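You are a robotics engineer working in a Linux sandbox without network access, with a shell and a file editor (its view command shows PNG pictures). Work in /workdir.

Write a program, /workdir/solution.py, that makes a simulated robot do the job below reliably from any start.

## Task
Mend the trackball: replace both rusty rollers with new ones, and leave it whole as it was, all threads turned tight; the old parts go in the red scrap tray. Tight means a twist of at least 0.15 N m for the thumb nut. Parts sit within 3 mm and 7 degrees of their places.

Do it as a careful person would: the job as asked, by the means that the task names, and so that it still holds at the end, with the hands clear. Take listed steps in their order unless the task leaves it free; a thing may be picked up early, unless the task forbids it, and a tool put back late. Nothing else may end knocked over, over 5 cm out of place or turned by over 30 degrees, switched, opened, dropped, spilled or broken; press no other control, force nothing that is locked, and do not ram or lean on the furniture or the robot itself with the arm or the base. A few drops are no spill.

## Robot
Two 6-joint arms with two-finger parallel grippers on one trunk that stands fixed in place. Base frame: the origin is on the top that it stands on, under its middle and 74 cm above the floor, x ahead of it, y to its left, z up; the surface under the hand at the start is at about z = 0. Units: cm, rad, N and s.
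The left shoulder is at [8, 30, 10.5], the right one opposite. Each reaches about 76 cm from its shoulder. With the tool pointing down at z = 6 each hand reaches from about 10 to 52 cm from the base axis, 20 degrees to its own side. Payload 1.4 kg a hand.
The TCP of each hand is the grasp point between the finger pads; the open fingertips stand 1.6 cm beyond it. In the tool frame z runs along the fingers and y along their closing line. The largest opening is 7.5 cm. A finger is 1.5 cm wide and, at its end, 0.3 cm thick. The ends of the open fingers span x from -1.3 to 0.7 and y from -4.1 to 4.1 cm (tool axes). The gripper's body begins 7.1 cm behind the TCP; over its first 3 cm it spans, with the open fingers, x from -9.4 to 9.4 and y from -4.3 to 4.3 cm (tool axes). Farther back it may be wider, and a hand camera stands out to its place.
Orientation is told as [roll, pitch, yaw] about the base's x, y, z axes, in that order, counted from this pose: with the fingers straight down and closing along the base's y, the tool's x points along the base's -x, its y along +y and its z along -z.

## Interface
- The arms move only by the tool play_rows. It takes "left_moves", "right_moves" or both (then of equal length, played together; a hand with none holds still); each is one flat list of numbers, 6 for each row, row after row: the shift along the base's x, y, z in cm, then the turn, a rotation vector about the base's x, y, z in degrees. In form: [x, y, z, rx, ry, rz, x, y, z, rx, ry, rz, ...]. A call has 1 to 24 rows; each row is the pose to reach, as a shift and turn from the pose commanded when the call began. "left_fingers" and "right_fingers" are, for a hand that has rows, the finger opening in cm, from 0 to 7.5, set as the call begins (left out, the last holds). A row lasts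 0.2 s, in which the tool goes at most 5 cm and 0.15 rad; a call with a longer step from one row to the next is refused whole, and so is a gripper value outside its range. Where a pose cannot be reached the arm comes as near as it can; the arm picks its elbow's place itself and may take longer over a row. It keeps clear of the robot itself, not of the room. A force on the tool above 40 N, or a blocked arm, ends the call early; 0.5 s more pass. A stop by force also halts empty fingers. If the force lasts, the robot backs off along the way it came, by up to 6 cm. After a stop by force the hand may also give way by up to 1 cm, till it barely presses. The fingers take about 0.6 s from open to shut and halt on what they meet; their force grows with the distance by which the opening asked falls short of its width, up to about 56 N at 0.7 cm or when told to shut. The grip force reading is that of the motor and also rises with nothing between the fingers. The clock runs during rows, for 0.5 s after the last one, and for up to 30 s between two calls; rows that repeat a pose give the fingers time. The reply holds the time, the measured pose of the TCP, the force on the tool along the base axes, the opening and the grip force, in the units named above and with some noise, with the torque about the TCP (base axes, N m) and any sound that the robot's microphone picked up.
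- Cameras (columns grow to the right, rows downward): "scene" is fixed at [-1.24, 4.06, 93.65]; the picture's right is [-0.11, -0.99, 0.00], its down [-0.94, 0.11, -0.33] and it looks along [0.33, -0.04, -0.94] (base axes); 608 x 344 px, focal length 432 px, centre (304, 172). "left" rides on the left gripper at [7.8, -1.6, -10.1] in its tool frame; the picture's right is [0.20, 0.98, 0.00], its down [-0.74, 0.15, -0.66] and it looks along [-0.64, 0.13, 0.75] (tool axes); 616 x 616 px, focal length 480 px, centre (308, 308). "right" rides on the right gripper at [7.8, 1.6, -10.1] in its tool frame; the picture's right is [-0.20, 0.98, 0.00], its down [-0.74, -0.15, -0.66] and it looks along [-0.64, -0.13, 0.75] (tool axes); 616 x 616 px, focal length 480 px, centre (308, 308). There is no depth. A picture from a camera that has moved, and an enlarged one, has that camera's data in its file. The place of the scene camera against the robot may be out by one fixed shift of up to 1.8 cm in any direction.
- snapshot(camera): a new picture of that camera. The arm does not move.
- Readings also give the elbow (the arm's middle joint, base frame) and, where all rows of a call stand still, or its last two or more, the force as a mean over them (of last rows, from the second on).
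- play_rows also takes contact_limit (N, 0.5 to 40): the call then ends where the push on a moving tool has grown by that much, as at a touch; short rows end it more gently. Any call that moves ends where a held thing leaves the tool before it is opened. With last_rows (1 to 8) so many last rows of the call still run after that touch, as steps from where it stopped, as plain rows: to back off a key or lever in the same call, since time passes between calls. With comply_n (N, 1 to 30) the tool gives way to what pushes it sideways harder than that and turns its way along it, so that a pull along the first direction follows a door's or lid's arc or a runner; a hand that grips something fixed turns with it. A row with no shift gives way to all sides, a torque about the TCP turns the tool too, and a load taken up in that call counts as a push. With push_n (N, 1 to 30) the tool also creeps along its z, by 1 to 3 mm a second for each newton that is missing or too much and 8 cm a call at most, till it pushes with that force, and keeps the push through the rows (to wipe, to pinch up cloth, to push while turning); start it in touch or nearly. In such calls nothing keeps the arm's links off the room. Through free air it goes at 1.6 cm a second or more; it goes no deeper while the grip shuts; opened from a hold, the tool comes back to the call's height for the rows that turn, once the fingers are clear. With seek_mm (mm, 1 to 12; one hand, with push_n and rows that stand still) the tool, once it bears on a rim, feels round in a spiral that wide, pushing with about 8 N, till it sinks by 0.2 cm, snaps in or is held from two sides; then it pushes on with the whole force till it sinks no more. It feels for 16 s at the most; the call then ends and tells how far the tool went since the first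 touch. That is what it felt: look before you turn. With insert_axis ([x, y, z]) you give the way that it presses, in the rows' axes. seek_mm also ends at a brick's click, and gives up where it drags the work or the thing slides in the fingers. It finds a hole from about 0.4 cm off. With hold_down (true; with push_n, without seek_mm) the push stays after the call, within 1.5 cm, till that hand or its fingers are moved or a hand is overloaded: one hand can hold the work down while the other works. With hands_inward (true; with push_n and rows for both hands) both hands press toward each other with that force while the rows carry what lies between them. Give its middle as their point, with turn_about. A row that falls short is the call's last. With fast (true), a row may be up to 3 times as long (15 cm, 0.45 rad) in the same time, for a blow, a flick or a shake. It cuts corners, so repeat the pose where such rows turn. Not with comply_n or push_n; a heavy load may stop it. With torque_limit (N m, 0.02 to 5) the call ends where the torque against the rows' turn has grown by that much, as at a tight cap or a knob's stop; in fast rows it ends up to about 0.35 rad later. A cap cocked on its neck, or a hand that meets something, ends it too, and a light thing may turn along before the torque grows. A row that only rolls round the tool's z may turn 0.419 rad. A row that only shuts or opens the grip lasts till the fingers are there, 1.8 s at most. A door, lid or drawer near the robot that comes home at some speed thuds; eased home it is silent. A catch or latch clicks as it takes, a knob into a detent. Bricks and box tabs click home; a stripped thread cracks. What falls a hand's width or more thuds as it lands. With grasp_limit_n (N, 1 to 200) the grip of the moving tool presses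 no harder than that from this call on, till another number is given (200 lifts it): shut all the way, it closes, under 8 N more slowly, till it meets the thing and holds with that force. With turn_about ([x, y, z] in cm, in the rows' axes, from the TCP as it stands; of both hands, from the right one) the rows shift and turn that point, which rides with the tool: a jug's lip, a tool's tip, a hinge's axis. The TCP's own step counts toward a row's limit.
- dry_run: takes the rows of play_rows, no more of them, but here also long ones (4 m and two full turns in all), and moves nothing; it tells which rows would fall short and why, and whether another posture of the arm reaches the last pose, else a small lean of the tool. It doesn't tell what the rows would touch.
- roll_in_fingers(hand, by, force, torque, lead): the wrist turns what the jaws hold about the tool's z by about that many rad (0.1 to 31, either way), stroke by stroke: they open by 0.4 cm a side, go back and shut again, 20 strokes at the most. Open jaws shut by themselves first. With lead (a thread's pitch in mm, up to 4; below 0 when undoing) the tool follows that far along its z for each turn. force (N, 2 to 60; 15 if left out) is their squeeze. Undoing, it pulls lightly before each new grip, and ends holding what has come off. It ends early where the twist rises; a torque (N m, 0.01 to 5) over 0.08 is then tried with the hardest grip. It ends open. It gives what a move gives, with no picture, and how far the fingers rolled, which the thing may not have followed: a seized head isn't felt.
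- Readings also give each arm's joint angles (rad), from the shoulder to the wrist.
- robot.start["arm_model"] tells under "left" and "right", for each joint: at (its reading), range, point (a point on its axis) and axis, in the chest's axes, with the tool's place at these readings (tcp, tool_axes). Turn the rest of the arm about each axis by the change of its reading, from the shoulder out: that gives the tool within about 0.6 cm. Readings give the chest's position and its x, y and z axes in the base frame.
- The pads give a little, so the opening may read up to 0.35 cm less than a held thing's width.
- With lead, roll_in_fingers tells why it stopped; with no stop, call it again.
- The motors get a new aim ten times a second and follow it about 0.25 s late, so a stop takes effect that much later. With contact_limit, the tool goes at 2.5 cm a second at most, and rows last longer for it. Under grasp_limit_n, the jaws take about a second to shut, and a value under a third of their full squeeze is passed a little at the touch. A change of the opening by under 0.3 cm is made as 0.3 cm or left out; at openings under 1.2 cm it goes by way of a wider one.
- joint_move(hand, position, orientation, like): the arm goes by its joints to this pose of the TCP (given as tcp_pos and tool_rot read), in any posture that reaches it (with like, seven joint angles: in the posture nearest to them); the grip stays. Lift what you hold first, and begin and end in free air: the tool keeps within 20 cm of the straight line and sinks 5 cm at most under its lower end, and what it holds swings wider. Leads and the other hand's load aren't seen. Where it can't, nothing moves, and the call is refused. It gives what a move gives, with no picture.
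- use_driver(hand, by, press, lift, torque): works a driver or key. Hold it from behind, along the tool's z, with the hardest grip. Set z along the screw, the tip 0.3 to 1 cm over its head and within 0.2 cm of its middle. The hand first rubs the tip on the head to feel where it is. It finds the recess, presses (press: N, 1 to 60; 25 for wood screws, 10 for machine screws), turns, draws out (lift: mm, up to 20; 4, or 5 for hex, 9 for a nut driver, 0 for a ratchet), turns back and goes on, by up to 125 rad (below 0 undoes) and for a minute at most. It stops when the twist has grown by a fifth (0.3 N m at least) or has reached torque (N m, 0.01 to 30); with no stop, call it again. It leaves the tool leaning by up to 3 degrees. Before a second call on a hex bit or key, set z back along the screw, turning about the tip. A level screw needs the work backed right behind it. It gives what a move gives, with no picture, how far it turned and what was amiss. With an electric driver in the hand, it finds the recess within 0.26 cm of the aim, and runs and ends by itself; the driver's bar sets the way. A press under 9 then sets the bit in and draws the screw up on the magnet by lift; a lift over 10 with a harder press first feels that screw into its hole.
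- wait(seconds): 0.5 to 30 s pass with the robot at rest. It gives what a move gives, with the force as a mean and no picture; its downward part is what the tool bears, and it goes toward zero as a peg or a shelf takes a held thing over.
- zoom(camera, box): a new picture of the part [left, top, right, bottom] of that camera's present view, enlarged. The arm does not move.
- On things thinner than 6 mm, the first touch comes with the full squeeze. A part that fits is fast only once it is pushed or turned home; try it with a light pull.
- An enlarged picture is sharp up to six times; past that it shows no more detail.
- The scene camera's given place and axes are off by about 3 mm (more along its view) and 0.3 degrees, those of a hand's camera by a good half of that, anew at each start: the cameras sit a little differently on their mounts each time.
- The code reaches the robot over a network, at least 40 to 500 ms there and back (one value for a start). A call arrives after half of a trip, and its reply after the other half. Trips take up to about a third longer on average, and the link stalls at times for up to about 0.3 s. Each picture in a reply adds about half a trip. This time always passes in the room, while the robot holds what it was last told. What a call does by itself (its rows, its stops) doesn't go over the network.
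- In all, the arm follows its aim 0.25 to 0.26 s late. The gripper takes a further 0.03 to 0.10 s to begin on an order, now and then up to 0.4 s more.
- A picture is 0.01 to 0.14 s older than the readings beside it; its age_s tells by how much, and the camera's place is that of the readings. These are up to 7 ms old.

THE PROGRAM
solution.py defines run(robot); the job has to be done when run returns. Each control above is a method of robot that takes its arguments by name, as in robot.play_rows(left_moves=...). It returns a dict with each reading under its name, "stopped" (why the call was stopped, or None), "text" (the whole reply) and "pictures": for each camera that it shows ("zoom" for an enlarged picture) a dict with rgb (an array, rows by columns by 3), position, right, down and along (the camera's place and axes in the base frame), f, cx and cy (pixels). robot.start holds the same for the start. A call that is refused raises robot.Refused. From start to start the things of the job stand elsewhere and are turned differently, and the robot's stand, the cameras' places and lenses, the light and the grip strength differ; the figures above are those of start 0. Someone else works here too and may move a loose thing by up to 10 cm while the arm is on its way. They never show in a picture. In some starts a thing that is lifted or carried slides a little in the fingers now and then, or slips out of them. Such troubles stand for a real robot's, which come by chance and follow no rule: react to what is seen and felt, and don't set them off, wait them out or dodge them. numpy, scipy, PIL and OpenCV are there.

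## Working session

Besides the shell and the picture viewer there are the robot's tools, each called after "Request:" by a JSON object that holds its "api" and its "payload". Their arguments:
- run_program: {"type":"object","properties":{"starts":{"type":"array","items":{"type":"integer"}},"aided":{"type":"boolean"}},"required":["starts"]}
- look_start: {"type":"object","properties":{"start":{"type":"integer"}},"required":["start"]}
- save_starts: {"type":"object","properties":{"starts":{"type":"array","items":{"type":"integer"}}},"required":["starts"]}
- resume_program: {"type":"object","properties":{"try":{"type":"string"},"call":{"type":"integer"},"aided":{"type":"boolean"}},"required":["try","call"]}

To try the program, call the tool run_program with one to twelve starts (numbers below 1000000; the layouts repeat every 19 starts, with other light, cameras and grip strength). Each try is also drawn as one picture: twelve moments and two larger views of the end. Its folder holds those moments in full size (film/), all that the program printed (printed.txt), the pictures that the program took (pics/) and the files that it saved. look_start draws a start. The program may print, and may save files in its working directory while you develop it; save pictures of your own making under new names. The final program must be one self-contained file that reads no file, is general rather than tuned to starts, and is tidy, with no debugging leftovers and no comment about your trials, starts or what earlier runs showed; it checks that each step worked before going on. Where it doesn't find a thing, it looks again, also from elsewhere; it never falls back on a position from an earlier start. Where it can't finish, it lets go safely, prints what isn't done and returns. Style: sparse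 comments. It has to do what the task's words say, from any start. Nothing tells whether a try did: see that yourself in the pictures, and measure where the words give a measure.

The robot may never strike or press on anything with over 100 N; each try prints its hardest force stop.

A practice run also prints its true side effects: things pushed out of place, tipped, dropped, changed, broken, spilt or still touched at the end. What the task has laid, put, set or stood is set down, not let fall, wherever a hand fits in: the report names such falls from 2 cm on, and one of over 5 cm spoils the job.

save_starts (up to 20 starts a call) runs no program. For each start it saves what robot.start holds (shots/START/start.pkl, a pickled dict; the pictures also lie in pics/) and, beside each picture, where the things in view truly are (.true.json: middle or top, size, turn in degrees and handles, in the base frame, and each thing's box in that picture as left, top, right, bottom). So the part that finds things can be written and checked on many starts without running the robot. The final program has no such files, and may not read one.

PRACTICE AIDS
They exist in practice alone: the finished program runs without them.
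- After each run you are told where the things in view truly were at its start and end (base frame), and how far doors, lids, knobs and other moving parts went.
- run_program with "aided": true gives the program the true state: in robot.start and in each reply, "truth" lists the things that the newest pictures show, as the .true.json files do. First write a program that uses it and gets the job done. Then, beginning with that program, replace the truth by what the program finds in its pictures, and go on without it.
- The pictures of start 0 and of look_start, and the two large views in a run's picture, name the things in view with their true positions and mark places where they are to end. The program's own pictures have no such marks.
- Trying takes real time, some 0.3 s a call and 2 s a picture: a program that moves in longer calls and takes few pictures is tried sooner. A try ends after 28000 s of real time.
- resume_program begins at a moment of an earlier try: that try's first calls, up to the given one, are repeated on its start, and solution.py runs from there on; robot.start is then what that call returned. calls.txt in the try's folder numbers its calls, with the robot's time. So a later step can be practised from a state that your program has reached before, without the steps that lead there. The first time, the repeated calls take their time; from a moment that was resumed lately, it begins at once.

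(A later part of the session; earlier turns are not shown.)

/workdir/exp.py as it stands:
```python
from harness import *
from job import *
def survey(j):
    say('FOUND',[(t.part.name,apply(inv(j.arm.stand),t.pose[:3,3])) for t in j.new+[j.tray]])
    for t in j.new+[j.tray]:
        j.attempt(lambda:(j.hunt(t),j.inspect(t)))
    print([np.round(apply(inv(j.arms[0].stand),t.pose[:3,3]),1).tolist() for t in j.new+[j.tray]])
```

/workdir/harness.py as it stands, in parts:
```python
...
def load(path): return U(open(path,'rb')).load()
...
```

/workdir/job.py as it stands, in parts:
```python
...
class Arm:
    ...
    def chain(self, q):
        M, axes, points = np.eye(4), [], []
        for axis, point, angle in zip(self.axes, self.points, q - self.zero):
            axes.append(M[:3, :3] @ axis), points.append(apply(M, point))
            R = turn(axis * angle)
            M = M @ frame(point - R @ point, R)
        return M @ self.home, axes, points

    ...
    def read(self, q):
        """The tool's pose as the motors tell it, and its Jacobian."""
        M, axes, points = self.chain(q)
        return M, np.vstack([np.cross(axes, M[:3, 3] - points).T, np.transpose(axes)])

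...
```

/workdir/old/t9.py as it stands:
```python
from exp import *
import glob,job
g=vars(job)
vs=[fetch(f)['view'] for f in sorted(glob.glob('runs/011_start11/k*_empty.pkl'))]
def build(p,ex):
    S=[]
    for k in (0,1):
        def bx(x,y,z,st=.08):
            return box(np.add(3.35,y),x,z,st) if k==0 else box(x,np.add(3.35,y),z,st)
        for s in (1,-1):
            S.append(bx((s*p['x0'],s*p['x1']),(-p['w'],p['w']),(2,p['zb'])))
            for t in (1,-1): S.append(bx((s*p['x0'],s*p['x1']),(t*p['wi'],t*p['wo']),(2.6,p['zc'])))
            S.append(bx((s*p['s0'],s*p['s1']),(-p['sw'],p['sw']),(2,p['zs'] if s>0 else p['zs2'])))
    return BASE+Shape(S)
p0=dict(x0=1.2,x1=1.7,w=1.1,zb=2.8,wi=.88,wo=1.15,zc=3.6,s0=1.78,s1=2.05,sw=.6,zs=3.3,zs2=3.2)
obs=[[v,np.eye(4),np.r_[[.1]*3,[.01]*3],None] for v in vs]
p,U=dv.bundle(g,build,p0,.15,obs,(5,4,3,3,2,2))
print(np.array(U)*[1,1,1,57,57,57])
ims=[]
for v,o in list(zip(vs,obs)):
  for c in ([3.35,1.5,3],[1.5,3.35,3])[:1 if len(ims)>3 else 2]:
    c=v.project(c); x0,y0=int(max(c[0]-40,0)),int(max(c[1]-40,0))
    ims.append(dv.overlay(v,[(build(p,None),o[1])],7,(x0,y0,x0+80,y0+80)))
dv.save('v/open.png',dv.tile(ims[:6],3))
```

```bash
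cd /workdir; cat t9.py; cat harness.py; ls v | head -30; ls runs | tail -30
```

```text
from harness import *
from job import *
import glob
out=[]
for run in sorted(glob.glob('runs/028*')+glob.glob('runs/021*')):
  try: L=pickle.load(open(run+'/log.pkl','rb'))
  except Exception: continue
  j=load(run+'/cp_00.pkl')[1][1]
  for ia,a in enumerate(j.arms):
    h=a.hand; aim=a.aim.copy()
    for n,name,kw,r in L:
        if name=='play_rows' and h+'_moves' in kw:
            row=np.reshape(kw[h+'_moves'],(-1,6))[-1]
            M=nudge(a.read(aim)[0],np.r_[row[:3],rad(row[3:])]); 
            q2=np.array(r[h+'_joint angles'])[JOINTS]
            t=a.invert(M,q2,a.read)
            if r['stopped'] or t is None or 'out of reach' in r['text']: aim=a.invert(read_tool(r,h),q2,a.read); continue
            T=np.array(r[h+'_ft_torque'])
            out.append(np.r_[ia,q2,t,norm(T[:2]),int(run[-2:]),n]); aim=t
o=np.array(out); np.save('v/j.npy',o)
for ia in (0,1):
  for lo in np.arange(-2.1,2.1,0.2):
    s=o[(o[:,0]==ia)&(o[:,6]>lo)&(o[:,6]<=lo+.2)&(o[:,10]>1.36)]
    if len(s):
        s=s[np.argsort(-s[:,10])][:5]
        print(ia,'%.1f'%lo,' '.join('%.2f>%.2f(T%.2f j4 %.2f)'%(x[10],x[4],x[13],x[5]) for x in s[:4]))
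import pickle, numpy as np, cv2, os, sys, time, io, functools
import job, dv
np.set_printoptions(precision=2,suppress=True,linewidth=170)
class Rec:
    """Wraps the robot: counts calls, keeps replies."""
    def __init__(s,robot,n=0):
        s.r=robot; s.start=robot.start; s.Refused=robot.Refused; s.n=n; s.log=[]; s.t=0
    def __getattr__(s,name):
        f=getattr(s.r,name)
        def call(**kw):
            s.n+=1
            r=f(**kw); s.t=r.get('time',s.t)
            s.log.append((s.n,name,kw,{k:v for k,v in r.items() if k!='pictures'}))
            ex=[l for l in r['text'].split('\n') if not l.startswith(('left_','right_','chest','time','stops so far')) and 'allow a turn' not in l]
            if name not in('snapshot','zoom') and (ex or r['stopped']): say('!!',name,r['stopped'],' | '.join(ex)[:300])
            return r
        return call
REC=[None]; LOG=[None]
def say(*a):
    if LOG[0] is None: LOG[0]=open('trace.txt','a',buffering=1)
    print('#%d'%(REC[0].n if REC[0] else 0),*a,file=LOG[0])
def named():
    out={}
    for k,v in vars(job).items():
        if isinstance(v,job.Part): out[k]=v; out[k+'.shape']=v.shape
        elif isinstance(v,job.Shape): out[k]=v
    for k in ('CRADLES','INSIDE'):
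        for i,x in enumerate(getattr(job,k)): out['%s%d'%(k,i)]=x[0]
    out['IDLER0']=job.IDLER[0]
    return out
class P(pickle.Pickler):
    def persistent_id(s,o):
        if isinstance(o,Rec): return 'robot'
        if isinstance(o,(job.Part,job.Shape)):
            for k,v in named().items():
                if v is o: return k
class U(pickle.Unpickler):
    def persistent_load(s,k): return REC[0] if k=='robot' else named()[k]
def dump(o,path): P(open(path,'wb')).dump(o)
def load(path): return U(open(path,'rb')).load()
SEQ=[0]
def keep(tag,**things):
    def strip(v):
        if isinstance(v,job.View):
            return dict(view=1,png=cv2.imencode('.png',v.rgb)[1],f=v.f,middle=v.middle,pose=v.pose.copy(),free=cv2.imencode('.png',v.free)[1],screens=[(s,M) for s,M,_ in v.screens.items])
        if isinstance(v,(list,tuple)): return [strip(x) for x in v]
        return v
    dump({k:strip(v) for k,v in things.items()},'k%04d_%s.pkl'%(REC[0].n,tag))
def unstrip(v):
    if isinstance(v,dict) and 'png' in v:
        P=v['pose']; w=job.View(dict(rgb=cv2.imdecode(v['png'],-1),f=v['f'],cx=v['middle'][0]+.5,cy=v['middle'][1]+.5,position=P[:3,3],right=P[:3,0],down=P[:3,1],along=P[:3,2]))
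        w.free=cv2.imdecode(v['free'],-1); w.screens=job.Group(v['screens']); return w
    if isinstance(v,list): return [unstrip(x) for x in v]
    return v
def fetch(path): return {k:unstrip(v) for k,v in load(path).items()}
def checkpoint(name,state):
    dump((REC[0].n,state),'cp_%s.pkl'%name); say('CHECKPOINT',name,'t=%.0f'%REC[0].t)
def restore(path,robot):
    REC[0]=Rec(robot); n,state=load(path); REC[0].n=n; return state
D=np.r_[1,1,1,57.3,57.3,57.3]
def fmt(v): return '['+' '.join('%.2f'%x if i<3 else '%.1f'%x for i,x in enumerate(v))+']'
def where(M): return '(%.2f %.2f %.2f y%.0f)'%(*M[:3,3],np.degrees(job.heading(M[:3,0])))
def tool(M): return '(%.2f %.2f %.2f y%.0f l%.0f)'%(*M[:3,3],np.degrees(job.wrap(job.facing(M))),np.degrees(np.arccos(min(1,-M[2,2]))))
def ft(a): return 'F%s T%s w%.2f g%.0f'%(a.reply[a.hand+'_wrist_force'],a.reply[a.hand+'_ft_torque'],a.width,a.reply[a.hand+'_gripper_force'])
LAST={}
def hook(cls,name):
    def deco(g):
        f=getattr(cls,name)
        @functools.wraps(f)
        def w(*a,**k): return g(f,*a,**k)
        setattr(cls,name,w)
    return deco
def instrument():
    J,A=job.Job,job.Arm
    @hook(A,'sight')
    def _(f,a,view,shape,*r):
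        t=a.tool; o=f(a,view,shape,*r); LAST['sight']=(LAST.get('sight','')+' ar ' if r[0] else 'case ')+('%.2f/%d'%(o.quality,o.count)+fmt(job.gap(a.tool,t)*D) if o else '-'); LAST['view']=view; return o
    @hook(A,'settle')
    def _(f,a,goal,*r):
        n=REC[0].n; e0=job.gap(goal,a.tool); o=f(a,goal,*r); say('   settle z%.2f'%goal[2,3],fmt(e0[:3]),'->',fmt(o*D),'n%d'%(REC[0].n-n),ft(a)); return o
    @hook(A,'grip')
    def _(f,a,*r):
        o=f(a,*r); say('   grip',r,tool(a.tool),ft(a)); return o
    @hook(J,'travel')
    def _(f,j,*r):
        t=REC[0].t; f(j,*r); say('  travel',j.arm.hand,tool(j.arm.tool),'%.1fs'%(REC[0].t-t))
    @hook(J,'peer')
    def _(f,j,*r,**k):
        v=f(j,*r,**k); say('  peer',r,LAST.get('sight') if v else None)
        if v: keep('peer',view=v,items=j.case()+job.AROUND)
        return v
    @hook(J,'spot')
    def _(f,j,view,t):
        t0=time.process_time(); o=f(j,view,t); say('  spot',t.part.name,o and ('%.2f/%.2f'%(o.quality,o.share),where(o.pose)),'%.1fs'%(time.process_time()-t0))
        SEQ[0]+=1; keep('spot%03d'%SEQ[0],view=view,items=[(t.part.shape,o.pose)] if o else []); return o
    @hook(job,'detect')
    def _(f,view,part,*r):
        o=f(view,part,*r)
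        if part is job.WHOLE:
            say('  board',[('%.2f/%.2f'%(x.quality,x.share),fmt(job.gap(x.pose,job.HERE)*D)) for x in o]); keep('board',view=view,items=[(job.Group([(job.BASE,job.HERE),(job.COVER.shape,job.HERE)]),x.pose) for x in o[:1]])
        return o
    @hook(J,'scene_views')
    def _(f,j):
        t0=time.process_time(); o=f(j); P=job.View(j.robot.start['pictures']['scene']).pose
        say('  scene shift',fmt(job.gap(o[0].pose,j.arm.stand@P)*D),'origin in base',job.inv(j.arm.stand)[:3,3],'by scene',(P@job.inv(o[0].pose))[:3,3],'%.1fs'%(time.process_time()-t0)); return o
    @hook(J,'locate')
    def _(f,j,t,*r):
        M=t.pose; o=None
        try: o=f(j,t,*r); return o
        finally:
            say('  locate',t.part.name,o and '%.2f/%.2f'%(o.quality,o.share),o and fmt(job.gap(o.pose,M)*D),where(t.pose),'seated'*t.seated,LAST['sight'])
            keep('locate',view=LAST['view'],items=[(t.part.shape,o.pose if o else M)]+j.case(t)+job.AROUND)
    @hook(J,'check_load')
    def _(f,j,*r,**k):
        H=j.held; o=None; t=j.load
        try: o=f(j,*r,**k); return o
        finally:
            say('  load',t.part.name,o and '%.2f/%.2f'%(o.quality,o.share),fmt(job.gap(j.held,H)*D),where(t.pose),'w%.2f'%j.arm.width,LAST['sight'])
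            keep('load',view=LAST['view'],items=[(t.part.shape,t.pose)]+j.case(t)+job.AROUND)
    @hook(J,'gauge')
    def _(f,j,t):
        z=t.pose[2,3]-job.LID_Z; o=None
        try: o=f(j,t); return o
        finally:
            say('  gauge %.3f ->'%z,o and '%.3f'%o,LAST['sight']); keep('gauge',view=LAST['view'],items=[(t.part.shape,t.pose)]+j.case(t)+job.AROUND)
    @hook(J,'wind')
    def _(f,j,nut,held,end,*r,**k):
        o=f(j,nut,held,end,*r,**k)
        if (r or k) and k.get('opening',0)<3: say('   wind %.2f'%o,fmt(job.gap(j.arm.tool@held,nut.pose@job.flat(0,0,0,end))*D),ft(j.arm))
        return o
    @hook(J,'stud_from_hand')
    def _(f,j,nut):
        o=f(j,nut); say('   stud',o,tool(j.arm.tool),ft(j.arm)); return o
    @hook(J,'twist_home')
    def _(f,j,*r):
        n=len(REC[0].log); o=f(j,*r); say('   twist_home',o,[l[3][j.arm.hand+'_ft_torque'][2] for l in REC[0].log[n:]],tool(j.arm.tool),ft(j.arm)); return o
    @hook(J,'recover')
    def _(f,j,**k):
        say('RECOVER',k); f(j,**k)
    def pr(*a): say('MISHAP',*a); print('#%d'%REC[0].n,*a)
    job.print=pr
def drive(robot,resume=None,until=None,after=None):
    instrument(); t0=time.time()
    if isinstance(resume,list):
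        def when(p):
            d,c=p.split('/'); return [float(l.split('t=')[1]) for l in open('/workdir/runs/%s/trace.txt'%d) if 'CHECKPOINT '+c[3:-4]+' ' in l][0]
        resume=min(resume,key=lambda p:abs(when(p)-robot.start['time'])); print(resume)
    if resume: k0,j=restore('/workdir/runs/'+resume,robot)
    else: REC[0]=Rec(robot); j=job.Job(REC[0]); k0=0
    try:
        for k,(name,step,*things) in enumerate(j.steps()):
            if k<k0: continue
            checkpoint('%02d'%k,(k,j))
            if k==until: break
            say('STEP',k,name)
            if not j.attempt(step,*things): print('GAVE UP',name); say('GAVE UP'); break
        else: checkpoint('%02d'%(k+1),(k+1,j))
        if after: after(j)
        elif until is None: j.attempt(j.stand_clear)
    except Exception:
        import traceback; print(traceback.format_exc()[-300:]); say(traceback.format_exc())
    print('end step',k,'calls',REC[0].n,'sim %.0f wall %.0f cpu %.0f'%(REC[0].t,time.time()-t0,time.process_time()))
    pickle.dump(REC[0].log,open('log.pkl','wb'))
a.png
b.png
data.pkl
j.npy
m0.png
m1.png
open.png
ring.png
scenes.png
t1.pkl
021_start46
021_start47
024_start42
024_start43
025_start42
025_start43
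026_start127
026_start129
026_start40
026_start44
026_start45
026_start47
027_start106
027_start110
027_start127
027_start129
027_start40
027_start44
027_start45
027_start47
028_start59
028_start61
028_start65
028_start66
028_start67
028_start68
028_start69
028_start70
028_start73
028_start75
```

```bash
cd /workdir; cat > t13.py <<'E'
from harness import *
from job import *
import glob
o=np.load('v/j.npy')
for run in sorted(glob.glob('runs/028*')):
    st=int(run[-2:]); cps=sorted(glob.glob(run+'/cp_*.pkl'))
    j=load(cps[-1])[1][1]
    for ia,a in enumerate(j.arms):
        s=o[(o[:,0]==ia)&(o[:,14]==st)]
        if not len(s): continue
        q=s[:,1:7]; t=s[:,7:13]; lag=t[:,3]-q[:,3]
        e=a.error[:6].copy()
        def mis(q,zero):
            off=e*np.r_[0 if zero else 1,1,1,1,1,1]
            shift=a.home[:3,3]-a.chain(a.zero+off)[0][:3,3]
            return off+np.linalg.lstsq(a.read(q+off)[1],np.r_[shift,0,0,0],rcond=1e-4)[0]
        k=np.argsort(-q[:,3])[:150]
        m0=np.array([q[i,3]+mis(q[i],0)[3] for i in k]); m1=np.array([q[i,3]+mis(q[i],1)[3] for i in k]); m2=q[k,3]+e[3]
        stop=lag[k]>0.035
        np.set_printoptions(precision=3)
        print(st,a.hand,e,'maxread %.3f'%q[:,3].max(),'| ok: %.3f %.3f %.3f'%(m0[~stop].max(),m1[~stop].max(),m2[~stop].max()),'| stop n%d'%stop.sum(), ('%.2f-%.2f %.2f-%.2f %.2f-%.2f read %.2f-%.2f'%(m0[stop].min(),m0[stop].max(),m1[stop].min(),m1[stop].max(),m2[stop].min(),m2[stop].max(),q[k,3][stop].min(),q[k,3][stop].max())) if stop.any() else '')
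print(a.range)
E
python t13.py
```

```text
59 left [-0.029  0.007  0.002  0.057  0.02  -0.05 ] maxread 1.496 | ok: 1.670 1.602 1.553 | stop n15 1.30-1.77 1.29-1.65 1.27-1.50 read 1.21-1.44
59 right [ 0.013  0.006  0.009  0.009 -0.002 -0.006] maxread 1.508 | ok: 1.526 1.563 1.517 | stop n0 
61 left [ 0.004  0.007  0.    -0.026 -0.026  0.029] maxread 1.517 | ok: 1.467 1.469 1.491 | stop n0 
61 right [-0.06   0.005  0.004  0.015  0.039  0.016] maxread 1.518 | ok: 1.796 1.613 1.533 | stop n2 1.50-1.52 1.46-1.47 1.43-1.44 read 1.41-1.43
65 left [-0.018  0.004  0.012  0.035 -0.023 -0.015] maxread 1.492 | ok: 1.577 1.559 1.527 | stop n0 
65 right [ 0.004  0.008 -0.009  0.035  0.035 -0.073] maxread 1.489 | ok: 1.603 1.614 1.524 | stop n0 
66 left [-0.002  0.01  -0.002 -0.019  0.027 -0.011] maxread 1.518 | ok: 1.517 1.514 1.499 | stop n0 
66 right [ 0.008  0.011 -0.004  0.02   0.038 -0.027] maxread 1.504 | ok: 1.600 1.624 1.524 | stop n0 
67 left [ 0.007  0.005 -0.002 -0.004  0.012 -0.012] maxread 1.532 | ok: 1.529 1.539 1.528 | stop n5 1.45-1.48 1.45-1.49 1.45-1.48 read 1.45-1.49
67 right [-0.002  0.001  0.008 -0.013 -0.024 -0.028] maxread 1.536 | ok: 1.495 1.483 1.523 | stop n0 
68 left [-0.021  0.001  0.006  0.025  0.065 -0.053] maxread 1.499 | ok: 1.649 1.617 1.524 | stop n0 
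68 right [ 0.028 -0.001  0.004 -0.004  0.019  0.059] maxread 1.511 | ok: 1.485 1.513 1.507 | stop n1 1.33-1.33 1.34-1.34 1.34-1.34 read 1.34-1.34
69 left [ 0.017  0.011 -0.01  -0.053  0.012  0.003] maxread 1.522 | ok: 1.421 1.429 1.469 | stop n0 
69 right [ 0.007  0.006  0.003  0.062  0.027 -0.012] maxread 1.484 | ok: 1.604 1.618 1.546 | stop n34 1.60-1.65 1.61-1.67 1.45-1.51 read 1.39-1.45
70 left [-0.029 -0.001 -0.001 -0.002  0.074 -0.039] maxread 1.532 | ok: 1.625 1.580 1.530 | stop n0 
70 right [-0.027  0.005  0.004 -0.015 -0.01   0.011] maxread 1.468 | ok: 1.495 1.452 1.453 | stop n0 
73 left [ 0.019 -0.002  0.002 -0.006  0.008  0.035] maxread 1.511 | ok: 1.486 1.504 1.505 | stop n0 
73 right [ 0.012 -0.008  0.004 -0.061  0.024  0.043] maxread 1.531 | ok: 1.435 1.444 1.470 | stop n3 1.36-1.39 1.37-1.39 1.39-1.42 read 1.46-1.48
75 left [-0.011  0.006  0.002 -0.002  0.004 -0.035] maxread 1.531 | ok: 1.558 1.547 1.529 | stop n0 
75 right [ 0.007  0.012  0.002  0.084  0.002 -0.035] maxread 1.461 | ok: 1.596 1.616 1.545 | stop n7 1.59-1.60 1.59-1.62 1.48-1.54 read 1.40-1.45
[[-2.583  3.019]
 [-1.536  2.059]
 [ 0.035  3.054]
 [-1.536  1.536]
 [ 0.035  3.107]
 [-2.059  2.059]]
```

```bash
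cd /workdir; cat src/b_models.py; cat ed.py
```

```text
# ---------------------------------------------------------------- the hand

TIP = 1.48


def pointing(yaw, lean=0.0, towards=None):
    """Fingers down with the camera facing along yaw, then their tips leant towards a heading."""
    towards = yaw if towards is None else towards
    return turn(lean * np.array([np.sin(towards), -np.cos(towards), 0])) @ turn(Z * yaw) @ DOWN


def facing(M):
    return heading(M[:3, 1]) - np.pi / 2


def finger_points(width, side):
    """Corners of one finger: along its outer edge on the camera's side, then along its pad's far edge."""
    P = np.array([(0.66, 0.267, 1.38), (0.685, 0.708, -1.21), (0.675, 1.644, -3.42),
                  (-0.89, -0.039, 1.18), (-4.36, 0.134, -2.92), (0.5, -0.039, TIP), (-0.65, -0.039, TIP),
                  (0.664, 0.02, TIP), (0.664, 0.15, TIP)])
    return (P + (0, width / 2, 0)) * (1, side, 1)


def fingers(width):
    return Shape([], [segment(P[a], P[b], step) for P in (finger_points(width, s) for s in (-1, 1))
                      for a, b, step in ((0, 1, 0.2), (1, 2, 0.2), (3, 4, 0.2), (5, 6, 0.18), (7, 8, 0.04))])


def hand_points(*widths):
    P = [(x, y, z) for x in (-9.4, -4.7, 0, 4.7, 9.4) for y in (-4.5, 0, 4.5) for z in (-7.1, -12)]
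    for z in (TIP, 1.1, 0.6, 0, -0.7, -1.5, -2.4, -3.4, -5):
        far, thick = max(-0.65 - 0.84 * (TIP - z), -5.5), np.interp(z, (-5, -3.4, -1.2, TIP), (2.3, 1.65, 0.7, 0.27))
        for x in np.linspace(far, 0.68, 5):
            P += [(x, s * (w / 2 + np.interp(x, (far, 0), (0.25, thick))), z) for s in (-1, 1) for w in widths]
    return np.array(P)


LINK = Solid((0, 0, 0), [4.5] * 3, (0, 1, 2))
HAND = Shape([box((-9.4, 9.4), (-5, 5), (-26, -7)), box((-5.5, 1), (-5.5, 5.5), (-7, TIP))])


# ---------------------------------------------------------------- the parts, in the trackball's frame

BOARD_Z, FLOOR_Z, LID_Z, HALF, TRAY_FLOOR = 1.4, 2.0, 6.3, 6.4, 0.3
BOARD_HALF = np.array([15.0, 37.0])
STUDS = [flat(-5, 5, LID_Z), flat(5, -5, LID_Z)]
SEATS = [flat(3.35, 0, 3.6, np.pi / 2), flat(0, 3.35, 3.6)]
BALL_SEAT, BALL_REST = flat(0, 0, 4.92), flat(9, 14, 4.66)
THREAD, LEAD = 0.56, 0.1 / (2 * np.pi)
TIGHT = (0.42, 0.3)  # N m as read, at once or over a long turn: 0.15, the joints' friction and a margin


def bearings(foot):
    solids = []
    for s, stop in ((1, -0.12), (-1, -0.5)):
        x = (1.2 * s, 1.7 * s)
        solids += [box(x, (-1.08, 1.08), (-foot, -0.82), 0.3), box((1.77 * s, 2.06 * s), (-0.6, 0.6), (-foot, stop), 0.3)]
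        solids += [box(x, (0.85 * t, 1.08 * t), (-0.82, -0.17), 0.3) for t in (-1, 1)]
    return Shape(solids)


BOARD = Shape([box((-15, 15), (-37, 37), (0, BOARD_Z), 0.8)])
BLOCKS = Shape([box(*((6.43 * s, 7.55 * s), (-1.79, 1.79))[::k], (BOARD_Z, 2.37), 0.4) for s in (-1, 1) for k in (-1, 1)])
RING = Shape([peg(9, 14, (BOARD_Z, 2.22), 1.89, 0.3)], [circle((9, 14, 2.22), 1.49, Z, 0.3)])
BASE = Shape(walls(HALF, HALF, (BOARD_Z, 4), 0.4)
             + [peg(*M[:2, 3], z, r, 0.2) for M in STUDS for z, r in (((FLOOR_Z, 5.97), 0.67), ((5.97, 6.83), 0.29))],
             [rectangle(h, h, z, 0.35) for h, z in ((HALF, 4), (6, 4), (6, FLOOR_Z), (HALF, BOARD_Z))])
CRADLES = [(bearings(1.8), flat(x, y, 3.2, np.pi / 2)) for x, y in ((-2.5, -19), (-10, -19), (-1.5, 32.5), (-9, 32.5))]
AROUND = [(shape, HERE) for shape in (BOARD, BLOCKS, RING)] + CRADLES
INSIDE = [(bearings(1.6), M) for M in SEATS]
IDLER = (Shape([rod((-0.75, 0.75), 0.7)]), flat(-2.37, -2.37, 3.6, -np.pi / 4))
LEAFLET = (Shape([box((0, 1), (-25, 25), (0, 33))]), frame((15, 0, 0), turn(Y * 0.61)))
WALL = (Shape([box((-50, 50), (-60, -52), (0, 70))]), HERE)
TRUNK = Shape([peg(0, 0, (0, 70), 4.5)] + [box((-4, 11), (20 * s, 40 * s), (0, 2)) for s in (-1, 1)]
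              + [peg(6, 30 * s, (0, 14), 6) for s in (-1, 1)])


def ground(P):
    return np.where(np.all(np.abs(np.asarray(P)[..., :2]) < BOARD_HALF, -1), BOARD_Z, 0.0)


class Part:
    """A kind of thing: how it looks, how it lies, and how it may be held.

    paints: points of each colour; the first colour, at `key`, is what a search starts from.
    holds: (cost, the tool's pose on it); spins: turns that leave it the same; loose: axes it is seen to turn about.
    rise: how far it is lifted straight up; stops: heights at which it is lined up on its way into a seat.
    """

    def __init__(self, name, shape, paints, key, rest, yaws, loose, grain,
                 holds=(), spins=(HERE,), width=0.0, opening=0.0, force=30, rise=2.5, seats=(), stops=(), length=0.0):
        self.name, self.shape, self.key, self.rest, self.grain = name, shape, np.array(key, float), rest, grain
        self.paints = {colour: np.array(P, float)[:, :3] for colour, P in paints.items()}
        self.yaws, self.loose, self.spins = rad(np.array(yaws, float)), np.array(loose, float), spins
        self.holds = [(cost, inv(M)) for cost, M in holds]
        self.width, self.opening, self.force, self.rise = width, opening, force, rise
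        self.seats, self.stops, self.length = seats, stops, length

    def lying(self, x, y, yaw=0.0, z=None):
        return flat(x, y, ground((x, y)) if z is None else z, yaw) @ self.rest

    def propped(self, pose, height):
        """A level pose and, where the part's far end is over another level, the pose tipped onto that."""
        ends = apply(pose, [self.key, self.key + self.length * X])
        step = np.diff(height(ends))[0]
        if not 0.5 < abs(step) < 2:
            return [pose]
        return [pose, pose @ frame(self.key, turn(-Y * step / self.length)) @ frame(-self.key)]

    def off(self, pose, place):
        """How far a pose lies from a place, and by what angle that can be seen."""
        turned = [np.arccos(np.clip(pose[:3, k] @ place[:3, k], -1, 1)) for k in range(3) if np.delete(self.loose, k).all()]
        return norm(pose[:3, 3] - place[:3, 3]), max(turned, default=0.0)

    def slack(self, pose, shift, turns, axes=np.eye(3)):
        """Likely errors along and about the given axes, less the turns that can't be seen."""
        seen = pose[:3, :3] @ np.diag(self.loose) @ pose[:3, :3].T
        out = np.zeros((6, 6))
        out[:3, :3], out[3:, 3:] = axes * shift, seen @ (axes * turns)
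        return out


def grip_at(point, pitch, yaw=0, pad=(0, 0, 0)):
    return frame(point, pointing(rad(yaw), rad(pitch))) @ frame(-np.array(pad))


def roller(name, colour):
    shape = Shape([rod((-1.2, 1.2), 0.7, 0.15), rod((1.2, 1.7), 0.8, 0.15), rod((-1.7, -1.2), 0.8, 0.15),
                   rod((-2.9, -1.7), 0.3, 0.15), rod((-3.1, -2.9), 1.3, 0.15)])
    paints = {"black": np.vstack([circle(X * x, 0.62, X, 1) for x in (-3.1, -2.9)]),
              colour: np.vstack([circle(X * x, 0.7, X, 1) for x in (-0.9, -0.5, 0.5, 0.9)])}
    holds = [(abs(pitch - 10) / 15 + yaw / 180, grip_at((0, 0, 0), pitch, yaw, (-0.25, 0, TIP - 0.6)))
             for yaw in (0, 180) for pitch in (10, 5, 15, 0, 20, 26, -8)]
    return Part(name, shape, paints, (-3, 0, 0), frame((0, 0, 0.98), turn(Y * 0.107)), range(0, 360, 15), (0, 1, 1), 0.4,
                holds, [spun(X, a) for a in range(-32, 33, 4)], width=1.32, opening=2.8,
                seats=SEATS, stops=(1.0, 0.5, 0.2), length=4.5)


NEW, RUSTY = roller("new roller", "grey"), roller("rusty roller", "orange")
NUT = Part("thumb nut", Shape([peg(0, 0, (0, 1.18), 1.235, 0.15)], [circle((0, 0, 1.18), 0.3, Z, 0.15)]),
           {"black": circle((0, 0, 1.18), 0.8, Z, 1)}, (0, 0, 1.1), HERE, [0], (1, 1, 0), 0.3,
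           [(pitch / 15, grip_at((0, 0, 1.75), pitch, 0, (-0.2, 0, 0))) for pitch in range(0, 22, 3)],
           [spun(Z, a) for a in range(0, 360, 15)], width=2.27, opening=3.7, seats=STUDS, stops=(0.7, 0.25))
BALL = Part("ball", Shape([Solid((0, 0, 0), [2.86] * 3, (0, 1, 2), 0.25)]),
            {"orange": np.vstack([circle(Z * z, r, Z, 1) for z, r in ((2.7, 0.95), (2.05, 2.0))])},
            (0, 0, 0), flat(0, 0, 2.86), [0], (0, 0, 0), 0.6,
            [(pitch / 15, grip_at((0, 0, 0), pitch, 0, (-0.1, 0, TIP - 0.52 + 0.008 * pitch))) for pitch in range(0, 25, 4)],
            [spun(Z, a) for a in range(0, 360, 15)], width=5.62, opening=7.0, rise=3.5,
            seats=(BALL_SEAT, BALL_REST), stops=(0.9,))
COVER = Part("cover", Shape([box((-HALF, HALF), (-HALF, HALF), (4, LID_Z), 0.35)]
                            + [box((-0.8 * s, 3.15 * s), (4.25 * s, 5.15 * s), (LID_Z, 7.3), 0.25) for s in (-1, 1)],
                            [circle((0, 0, LID_Z), 2.75, Z, 0.3)] + [circle(M[:3, 3], 0.37, Z, 0.15) for M in STUDS]),
             {"pale": circle((0, 0, LID_Z), 3.7, Z, 1)}, (0, 3.6, LID_Z), flat(0, 0, -4), range(-90, 90, 10), (1, 1, 1), 0.8,
             [(abs(pitch - 6) / 15, grip_at((x * s, 4.7 * s, 7.98), pitch, yaw + 90 - 90 * s))
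              for s in (1, -1) for x, yaw in ((0.2, 0), (1.0, 180)) for pitch in range(0, 25, 3)],
             width=0.9, opening=2.4, force=200, rise=5.0, seats=(HERE,), stops=(3.2, 1.4, 1.1, 0.6))
TRAY = Part("scrap tray", Shape(walls(7.3, 4.85, (0, 2.48), 0.15),
                                [rectangle(x, y, z, 0.3, 0.9) for x, y, z in ((7.5, 5, 2.48), (7.23, 4.74, 2.48), (7.3, 4.85, 0))]),
            {"red": rectangle(6, 3.7, 2.5, 1.5)}, (0, 0, 1.5), HERE, range(0, 180, 10), (1, 1, 1), 0.8)
WHOLE = Part("trackball", Group(AROUND + [(BASE, HERE), (COVER.shape, HERE), (BALL.shape, BALL_SEAT)]
                                + [(NUT.shape, M) for M in STUDS]),
             {"orange": apply(BALL_SEAT, BALL.paints["orange"]), "grey": COVER.paints["pale"],
              "black": np.vstack([apply(M, NUT.paints["black"]) for M in STUDS])},
             (0, 0, 7), HERE, range(-45, 46, 5), (1, 1, 1), 0.8)
def edit(p,*pairs):
    p='/workdir/'+p; s=open(p).read()
    for a,b in pairs:
        assert s.count(a)==1,(p,a,s.count(a))
        s=s.replace(a,b)
    open(p,'w').write(s)
def swap(p,a,b,new):
    p='/workdir/'+p; s=open(p).read(); i=s.index(a); j=s.index(b,i) if b else len(s); open(p,'w').write(s[:i]+new+s[j:])
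```

```bash
cd /workdir; cat src/a_geom.py src/c_view.py
```

```text
import cv2
import numpy as np
from scipy.optimize import least_squares
from scipy.spatial.transform import Rotation

inv, norm, rad = np.linalg.inv, np.linalg.norm, np.radians
X, Y, Z = np.eye(3)
DOWN = np.diag([-1.0, 1.0, -1.0])
HERE = np.eye(4)
HANDS = ("left", "right")


class Mishap(Exception):
    """A step went wrong; it may be tried again."""


# ---------------------------------------------------------------- geometry

def turn(w):
    return cv2.Rodrigues(np.asarray(w, float))[0]


def rotvec(R):
    return Rotation.from_matrix(R[:3, :3]).as_rotvec()


def frame(p=(0, 0, 0), R=np.eye(3)):
    M = np.eye(4)
    M[:3, :3], M[:3, 3] = R, p
    return M


def flat(x, y, z=0.0, yaw=0.0):
    return frame((x, y, z), turn(Z * yaw))


def spun(axis, degrees):
    return frame(R=turn(axis * rad(degrees)))


def apply(M, P):
    return np.asarray(P, float) @ M[:3, :3].T + M[:3, 3]


def nudge(M, d):
    """M shifted by d[:3] and turned by d[3:] about its own origin, in the outer axes."""
    return frame(M[:3, 3] + d[:3], turn(d[3:]) @ M[:3, :3])


def raised(M, height):
    return frame(M[:3, 3] + Z * height, M[:3, :3])


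def gap(A, B):
    return np.r_[A[:3, 3] - B[:3, 3], rotvec(A[:3, :3] @ B[:3, :3].T)]


def unit(v):
    return v / (norm(v, axis=-1, keepdims=True) + 1e-12)


def heading(v):
    return np.arctan2(v[1], v[0])


def wrap(a, period=2 * np.pi):
    return (a + period / 2) % period - period / 2


# ---------------------------------------------------------------- shapes

def segment(a, b, step):
    a, b = np.asarray(a, float), np.asarray(b, float)
    n = max(2, int(norm(b - a) / step))
    return np.c_[a + np.outer((np.arange(n) + 0.5) / n, b - a), np.tile(unit(b - a), (n, 1))]


def circle(centre, radius, axis, step):
    u = unit(np.cross(axis, np.eye(3)[np.argmin(np.abs(axis))]))
    v = np.cross(axis, u)
    a = np.linspace(0, 2 * np.pi, max(16, int(2 * np.pi * radius / step)), endpoint=False)[:, None]
    return np.c_[centre + radius * (np.cos(a) * u + np.sin(a) * v), np.cos(a) * v - np.sin(a) * u]


def rectangle(x, y, z, step, corner=0.0):
    return np.vstack([segment((corner - x, s * y, z), (x - corner, s * y, z), step) for s in (-1, 1)]
                     + [segment((s * x, corner - y, z), (s * x, y - corner, z), step) for s in (-1, 1)])


class Solid:
    """A box, cylinder or sphere along the axes: `curved` lists the axes across which it is round."""

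    def __init__(self, centre, half, curved=(), step=None):
        self.centre, self.half = np.array(centre, float), np.array(half, float)
        self.curved, self.step = list(curved), step
        self.straight = [k for k in range(3) if k not in curved]

    def edges(self, eye):
        c, h, step = self.centre, self.half, self.step
        if not self.curved:
            out = []
            for k in range(3):
                along, u, v = np.roll(np.diag(h), -k, 0)
                out += [segment(c + i * u + j * v - along, c + i * u + j * v + along, step)
                        for i in (-1, 1) for j in (-1, 1)]
            return out
        r = h[self.curved[0]]
        to_eye = eye - c
        to_eye[self.straight] = 0
        s = min(r / norm(to_eye), 1.0)
        middle, reach = c + unit(to_eye) * r * s, r * np.sqrt(1 - s * s)
        if not self.straight:
            return [circle(middle, reach, unit(to_eye), step)]
        axis = np.eye(3)[self.straight[0]]
        end, side = axis * h, np.cross(axis, unit(to_eye)) * reach
        return ([circle(c + i * end, r, axis, step) for i in (-1, 1)]
                + [segment(middle + i * side - end, middle + i * side + end, step) for i in (-1, 1)])

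    def hides(self, eye, P):
        half = self.half - 0.012
        o, d = (eye - self.centre) / half, (P - eye) / half
        first, last = np.zeros(len(P)), np.ones(len(P))
        for k in self.straight:
            t = (np.array([[-1], [1]]) - o[k]) / np.where(d[:, k] == 0, 1e-12, d[:, k])
            first, last = np.maximum(first, t.min(0)), np.minimum(last, t.max(0))
        if self.curved:
            o, d = o[self.curved], d[:, self.curved]
            a, b = (d * d).sum(1) + 1e-12, d @ o
            root = np.sqrt(np.maximum(b * b - a * (o @ o - 1), 0))
            first, last = np.maximum(first, (-b - root) / a), np.minimum(last, (-b + root) / a)
        return first < last

    def distance(self, P):
        d = np.abs(P - self.centre)
        out = (d - self.half)[:, self.straight]
        if self.curved:
            out = np.c_[out, norm(d[:, self.curved], axis=1) - self.half[self.curved[0]]]
        return norm(np.maximum(out, 0), axis=1) + np.minimum(out.max(1), 0)

    def skin(self):
        U = np.stack(np.meshgrid(*[np.linspace(-1, 1, 3 + int(1.4 * h)) for h in self.half]), -1).reshape(-1, 3)
        U = U[np.abs(U).max(1) == 1]
        U[:, self.curved] = unit(U[:, self.curved])
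        return self.centre + U * self.half


def box(x, y, z, step=None):
    span = np.array([x, y, z], float)
    return Solid(span.mean(1), np.abs(span[:, 1] - span[:, 0]) / 2, (), step)


def peg(x, y, z, radius, step=None):
    return Solid((x, y, np.mean(z)), (radius, radius, (z[1] - z[0]) / 2), (0, 1), step)


def rod(x, radius, step=None):
    return Solid((np.mean(x), 0, 0), ((x[1] - x[0]) / 2, radius, radius), (1, 2), step)


def walls(x, y, z, thick):
    return ([box((-x, x), (s * y, s * (y - thick)), z) for s in (-1, 1)]
            + [box((s * x, s * (x - thick)), (-y, y), z) for s in (-1, 1)])


class Shape:
    """Solids (those with a step show their edges) and further edges, as points with tangents."""

    def __init__(self, solids, lines=()):
        self.solids, self.lines = list(solids), list(lines)
        self.skin = np.vstack([np.zeros((0, 3))] + [s.skin() for s in self.solids])
        P = np.vstack([self.skin] + [E[:, :3] for E in self.lines])
        self.bounds = box(*zip(P.min(0) - 0.1, P.max(0) + 0.1))

    def hides(self, eye, P):
        hidden = self.bounds.hides(eye, P)
        if hidden.any():
            Q = P[hidden]
            hidden[hidden] = np.any([np.zeros(len(Q), bool)] + [s.hides(eye, Q) for s in self.solids], axis=0)
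        return hidden

    def edges(self, eye):
        E = np.vstack(self.lines + [e for s in self.solids if s.step for e in s.edges(eye)])
        return E[~self.hides(eye, E[:, :3])]

    def distance(self, P):
        d = self.bounds.distance(P)
        near = d < 3
        if near.any():
            d[near] = np.min([s.distance(P[near]) for s in self.solids], axis=0)
        return d


class Group:
    """Shapes, each with its pose."""

    def __init__(self, items):
        self.items = [(shape, M, inv(M)) for shape, M in items]

    def hides(self, eye, P):
        hidden = np.zeros(len(P), bool)
        for shape, _, back in self.items:
            hidden |= shape.hides(apply(back, eye), apply(back, P))
        return hidden

    def edges(self, eye):
        out = []
        for shape, M, back in self.items:
            E = shape.edges(apply(back, eye))
            out.append(np.c_[apply(M, E[:, :3]), E[:, 3:] @ M[:3, :3].T])
        E = np.vstack(out)
        return E[~self.hides(eye, E[:, :3])]

    def distance(self, P):
        return np.min([shape.distance(apply(back, P)) for shape, _, back in self.items], axis=0)


# ---------------------------------------------------------------- fitting shapes to pictures

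def sample(image, uv):
    uv = np.asarray(uv, np.float32)
    return cv2.remap(image, uv[..., 0], uv[..., 1], cv2.INTER_LINEAR, borderMode=cv2.BORDER_REPLICATE)


class View:
    """A picture, its camera's pose, and the part of it that the fingers leave free."""

    def __init__(self, picture):
        self.rgb, self.f = picture["rgb"], picture["f"]
        self.middle = np.array([picture["cx"], picture["cy"]]) - 0.5
        u, _, v = np.linalg.svd(np.c_[picture["right"], picture["down"], picture["along"]])
        self.pose = frame(picture["position"], u @ v)
        self.size = np.array(self.rgb.shape[1::-1])
        self.free = np.ones(self.rgb.shape[:2], np.uint8)
        self.screens, self.maps, self.masks = Group([]), {}, {}
        self.tone = cv2.GaussianBlur(np.sqrt(self.rgb.astype(np.float32) + 6), (0, 0), 0.9)

    def pixels(self, Q):
        return Q[..., :2] / np.maximum(Q[..., 2:], 0.5) * self.f + self.middle

    def project(self, P):
        return self.pixels(apply(inv(self.pose), P))

    def on_plane(self, uv, z):
        uv = np.asarray(uv, float)
        ray = np.concatenate([(uv - self.middle) / self.f, np.ones_like(uv[..., :1])], -1) @ self.pose[:3, :3].T
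        return self.pose[:3, 3] + ray * ((z - self.pose[2, 3]) / np.minimum(ray[..., 2:], -1e-3))

    def shows(self, uv, margin=3):
        inside = np.all((uv >= margin) & (uv < self.size - 1 - margin), -1)
        i = np.clip(np.rint(uv), 0, self.size - 1).astype(int)
        return inside & (self.free[i[..., 1], i[..., 0]] > 0)

    def sees(self, P):
        seen = self.shows(self.project(P))
        seen[seen] = ~self.screens.hides(self.pose[:3, 3], P[seen])
        return seen

    def block(self, points, margin=7):
        hull = cv2.convexHull(np.rint(self.project(points)).astype(np.int32))
        cv2.fillConvexPoly(self.free, hull, 0)
        cv2.polylines(self.free, [hull], True, 0, margin)

    def edges(self, shape, M):
        """The shape's edge points that can be seen when it stands at M, in its own frame."""
        E = shape.edges(apply(inv(M), self.pose[:3, 3]))
        return E[self.sees(apply(M, E[:, :3]))]

    def mask(self, colour):
        """Where the picture has a colour; tint and brightness are judged against the blue board."""
        if not self.masks:
            r, g, b = np.moveaxis(2 * np.log(self.tone), 2, 0)
            r, b = r - g, b - g
            blue = (r < -0.06) & (r > -0.33) & (b > 0.01) & (b < 0.28) & (g > 4.2) & (self.free > 0)
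            uv = np.argwhere(blue[::4, ::4])[:, ::-1] * 4
            u, v = uv[ground(self.on_plane(uv, BOARD_Z)) > 0].T
            r0, b0, g0 = (np.median(c[v, u]) for c in (r, b, g)) if len(u) > 300 else (-0.17, 0.11, np.percentile(g, 70))
            plain = (np.abs(r) < 0.36) & (np.abs(b) < 0.36)
            dark = np.full(g.shape, g0 - 0.6)
            for tinted in (r > 0.76, r < -0.36):  # the tray and the table lend black things their colour
                dark[tinted] = np.median(np.r_[g[tinted], g0]) - 0.5
            self.masks = {"black": (np.abs(b) < 0.3) & (cv2.erode(g, np.ones((3, 3))) < dark),
                          "grey": plain & (g > g0 - 1.1),
                          "pale": plain & (r - b > r0 - b0 + 0.17) & (g > g0 - 0.9),
                          "orange": (r > 0.36) & (b < -0.22 * r - 0.15), "red": (r > 0.6) & (b > -0.22 * r - 0.1),
                          "bare": (np.hypot(r - r0, b - b0) < 0.11) & (g > g0 - 1.0) | (r < -0.4)}
        return self.masks[colour]

    def share(self, colour, P, unseen=0.5):
        """The share of the points (last but one axis) that show in a colour."""
        uv = self.project(P)
        i = np.clip(np.rint(uv), 0, self.size - 1).astype(int)
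        return np.where(self.shows(uv), self.mask(colour)[i[..., 1], i[..., 0]], unseen).mean(-1)

    def normals(self, E, M):
        uv = self.project(apply(M, E[:, :3]))
        t = unit(self.project(apply(M, E[:, :3] + 0.01 * E[:, 3:6])) - uv)
        return uv, t[:, ::-1] * (1, -1)

    def edge_maps(self, spread):
        """Edge strength from 0 to 255 for each of 12 directions, spread over so many pixels."""
        if not self.maps:
            gx, gy = (cv2.Sobel(self.tone, cv2.CV_32F, *k, scale=1 / 8) for k in ((1, 0), (0, 1)))
            xx, xy, yy = (gx * gx).sum(2), (gx * gy).sum(2), (gy * gy).sum(2)
            self.maps[0] = []
            for a in np.arange(12) * np.pi / 12:
                c, s = np.float32(np.cos(a)), np.float32(np.sin(a))
                across = np.maximum(c * c * xx + 2 * c * s * xy + s * s * yy, 0)
                e = np.maximum(np.sqrt(across) - 2 * np.sqrt(np.maximum(xx + yy - across, 0)) - 0.04, 0)
                self.maps[0].append((255 * e / (e + 0.2)).astype(np.uint8) * self.free)
        if spread not in self.maps:
            disc = cv2.getStructuringElement(cv2.MORPH_RECT, (2 * (spread // 2) + 1,) * 2)
            self.maps[spread] = np.array([cv2.blur(cv2.dilate(m, disc), disc.shape) for m in self.maps[0]])
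        return self.maps[spread]

    def scores(self, E, poses, spread):
        """How well the edge points E lie on the picture's edges, for each of many poses."""
        C = inv(self.pose) @ poses
        Q = E[:, :3] @ C[:, :3, :3].transpose(0, 2, 1) + C[:, None, :3, 3]
        uv = self.pixels(Q)
        t = self.pixels(Q + 0.01 * E[:, 3:6] @ C[:, :3, :3].transpose(0, 2, 1)) - uv
        way = np.rint(np.arctan2(-t[..., 0], t[..., 1]) * 12 / np.pi).astype(int) % 12
        i = np.clip(np.rint(uv), 0, self.size - 1).astype(int)
        return np.where(self.shows(uv), self.edge_maps(spread)[way, i[..., 1], i[..., 0]] / 255, 0.15).mean(1)

    def offsets(self, uv, n, reach):
        """For each point, how far along n the best edge lies, and its strength from 0 to 1."""
        d = np.arange(-reach - 1, reach + 1.01, 0.5)
        line = uv[:, None] + n[:, None] * d[:, None]
        t = (n[:, ::-1] * (1, -1))[:, None]
        colour = sum(sample(self.tone, line + k * t) for k in (-1.5, 0, 1.5)) / 3
        g = norm(colour[:, 2:] - colour[:, :-2], axis=2)
        mid, d = g[:, 1:-1], d[2:-2]
        peak = (mid >= g[:, :-2]) & (mid > g[:, 2:])
        strength = np.maximum(mid - 0.05, 0) / (mid + 0.15) * peak
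        k = np.argmax(strength * np.exp(-0.5 * (d / (0.7 * reach)) ** 2), 1)
        rows = np.arange(len(uv))
        a, b, c = g[rows, k], g[rows, k + 1], g[rows, k + 2]
        return d[k] + 0.25 * np.clip((a - c) / np.minimum(a - 2 * b + c, -1e-6), -1, 1), strength[rows, k]


class Fit:
    """A shape's pose near a guess. The columns of `slack` are its likely errors: shifts and turns."""

    def __init__(self, views, shape, guess, slack):
        self.views, self.shape, self.guess = views, shape, guess
        self.slack = np.diag(slack) if np.ndim(slack) == 1 else slack
        self.u, self.quality = np.zeros(self.slack.shape[1]), 0.0

    @property
    def pose(self):
        return nudge(self.guess, self.slack @ self.u)

    def poses(self, U):
        D = U @ self.slack.T
        out = np.tile(self.guess, (len(U), 1, 1))
        out[:, :3, :3] = Rotation.from_rotvec(D[:, 3:]).as_matrix() @ self.guess[:3, :3]
        out[:, :3, 3] += D[:, :3]
        return out

    def rows(self, view, E):
        """Pixels and normals of the edge points, and how they move along these with each column."""
        uv, n = view.normals(E, self.pose)
        moved = self.poses(self.u + 1e-3 * np.eye(len(self.u)))
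        return uv, n, np.array([((view.project(apply(M, E[:, :3])) - uv) * n).sum(1) for M in moved]).T * 1e3

    def search(self, tries=4):
        """Annealed random search, then a fine fit from several of its best ends."""
        rng, count, size = np.random.default_rng(0), 1500, len(self.u)
        edges = [view.edges(self.shape, self.guess) for view in self.views]
        edges = [(v, E[::len(E) // 150 + 1]) for v, E in zip(self.views, edges) if len(E) > 8]
        if not edges:
            return self.refine()
        J = np.vstack([self.rows(v, E)[2] for v, E in edges])
        H = J.T @ J / len(J)
        U = rng.standard_normal((2 * count, size))
        U[0] = 0
        for spread in [s for s in (24, 16, 12, 8, 6) if s < 1.2 * np.sqrt(np.trace(H))] + [4, 2]:
            step = np.linalg.cholesky(inv(H * size / (0.6 * spread) ** 2 + 4 * np.eye(size)))
            for _ in range(2):
                score = np.mean([v.scores(E, self.poses(U), spread) for v, E in edges], 0) - 0.003 * (U * U).sum(1)
                best = self.distinct(U[np.argsort(-score)[:300]], H, 0.4 * spread, 40)
                U = np.vstack([best, np.repeat(best, count // len(best), 0)])
                U[len(best):] += rng.standard_normal((len(U) - len(best), size)) @ step.T
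        ends = []
        for self.u in list(self.distinct(best, H, 3.0, tries)) + [np.zeros(size)]:
            self.refine((4, 3, 2))
            ends.append((self.quality - 0.003 * self.u @ self.u, self.u))
        self.u = max(ends, key=lambda e: e[0])[1]
        return self.refine((2, 2))

    @staticmethod
    def distinct(U, H, apart, count):
        kept = []
        while len(U) and len(kept) < count:
            kept.append(U[0])
            U = U[np.einsum("ij,jk,ik->i", U - U[0], H, U - U[0]) > apart ** 2]
        return np.array(kept)

    def refine(self, reaches=(8, 6, 4, 3, 2, 2)):
        self.quality, self.count, self.covariance = 0.0, 0, self.slack @ self.slack.T
        for reach in reaches:
            J, d, w = [], [], []
            for view in self.views:
                E = view.edges(self.shape, self.pose)
                if len(E):
                    uv, n, moves = self.rows(view, E)
                    offset, strength = view.offsets(uv, n, reach)
                    J.append(moves), d.append(offset), w.append(strength)
            if sum(map(len, d)) < 10:
                self.quality = 0.0
                break
            J, d, w = np.vstack(J), np.concatenate(d), np.concatenate(w)
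            du = np.zeros(len(self.u))
            for width in (reach, 0.6 * reach, 0.4 * reach, 0.4 * reach):
                # neighbouring points err together, so each counts for little
                k = 0.2 * w / (1 + ((d - J @ du) / width) ** 2) ** 2
                A = J.T @ (J * k[:, None]) + np.eye(len(du))
                du = np.linalg.solve(A, J.T @ (k * d) - self.u)
            self.u = self.u + du
            self.quality, self.count = np.mean(w * np.exp(-0.5 * ((d - J @ du) / 1.2) ** 2)), len(d)
            self.covariance = self.slack @ inv(A) @ self.slack.T
        return self


def painted(view, part, pose):
    """How well the worst of a part's colours agrees with the view."""
    shares = []
    for colour, P in part.paints.items():
        P = apply(pose, P[~part.shape.hides(apply(inv(pose), view.pose[:3, 3]), P)])
        P = P[view.sees(P)]
        if len(P) > 2:
            shares.append(view.share(colour, P))
    return min(shares, default=0.0)


def match(view, part, guess, slack, least=0.4, sure=0.66, wide=True):
    """A fit of the part near a guess, if its edges agree with the view and, unless they are sure, its colours."""
    fit = Fit([view], part.shape, guess, slack)
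    fit = fit.search() if wide else fit.refine((5, 4, 3, 2, 2))
    fit.share = fit.count / len(part.shape.edges(apply(inv(fit.pose), view.pose[:3, 3])))
    if fit.quality > least and fit.share > 0.25 and (fit.quality > sure or painted(view, part, fit.pose) > 0.6):
        return fit


def hunches(view, part, height, allowed, most=5):
    """Likely poses of a part anywhere in a view, the best first."""
    eye, uv = view.pose[:3, 3], np.argwhere((view.mask(next(iter(part.paints))) & (view.free > 0))[::2, ::2])[:, ::-1] * 2
    lift = apply(part.rest, part.key)[2]
    P = view.on_plane(uv, lift + BOARD_Z)
    P = view.on_plane(uv, lift + height(P)[:, None])
    P = P[allowed(P)]
    P = P[np.unique(np.rint(P[:, :2] / part.grain), axis=0, return_index=True)[1]]
    blocks, found = np.unique(P[:, :2] // max(8, norm(eye) / 5), axis=0, return_inverse=True)[1].ravel(), []
    for Q in (P[blocks == k] for k in np.unique(blocks)):
        spread = int(np.clip(0.6 * part.grain * view.f / norm(Q[0] - eye) + 1, 1, 8)) * 2
        for yaw in part.yaws:
            poses = np.tile(flat(0, 0, 0, yaw) @ part.rest, (len(Q), 1, 1))
            poses[:, :3, 3] = Q - poses[0, :3, :3] @ part.key
            own = apply(inv(poses.mean(0)), eye)
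            colour = np.ones(len(Q))
            for name, points in part.paints.items():
                points = points[~part.shape.hides(own, points)]
                if len(points):
                    colour *= view.share(name, points @ poses[0, :3, :3].T + poses[:, None, :3, 3])
            if colour.max() > 0.4:
                E, poses, colour = part.shape.edges(own), poses[colour > 0.4], colour[colour > 0.4]
                score = view.scores(E[::len(E) // 90 + 1], poses, spread) * np.sqrt(colour)
                found += [(score[k], poses[k]) for k in np.argsort(-score)[:2] if score[k] > 0.25]
    kept = []
    for _, M in sorted(found, key=lambda f: -f[0]):
        if len(kept) < most and all(norm(gap(M, N) * (1, 1, 1, 3, 3, 3)) > 4 * part.grain for N in kept):
            kept.append(M)
    return kept


def detect(view, part, height, allowed):
    """Fits of the part anywhere in a view."""
    fits = [match(view, part, M, part.slack(M, (0.6, 0.6, 0.6), np.array([0.4, 0.4, 0.35]) / (1 + 5 * part.grain)))
            for level in hunches(view, part, height, allowed) for M in part.propped(level, height)]
    return [fit for fit in fits if fit]
```

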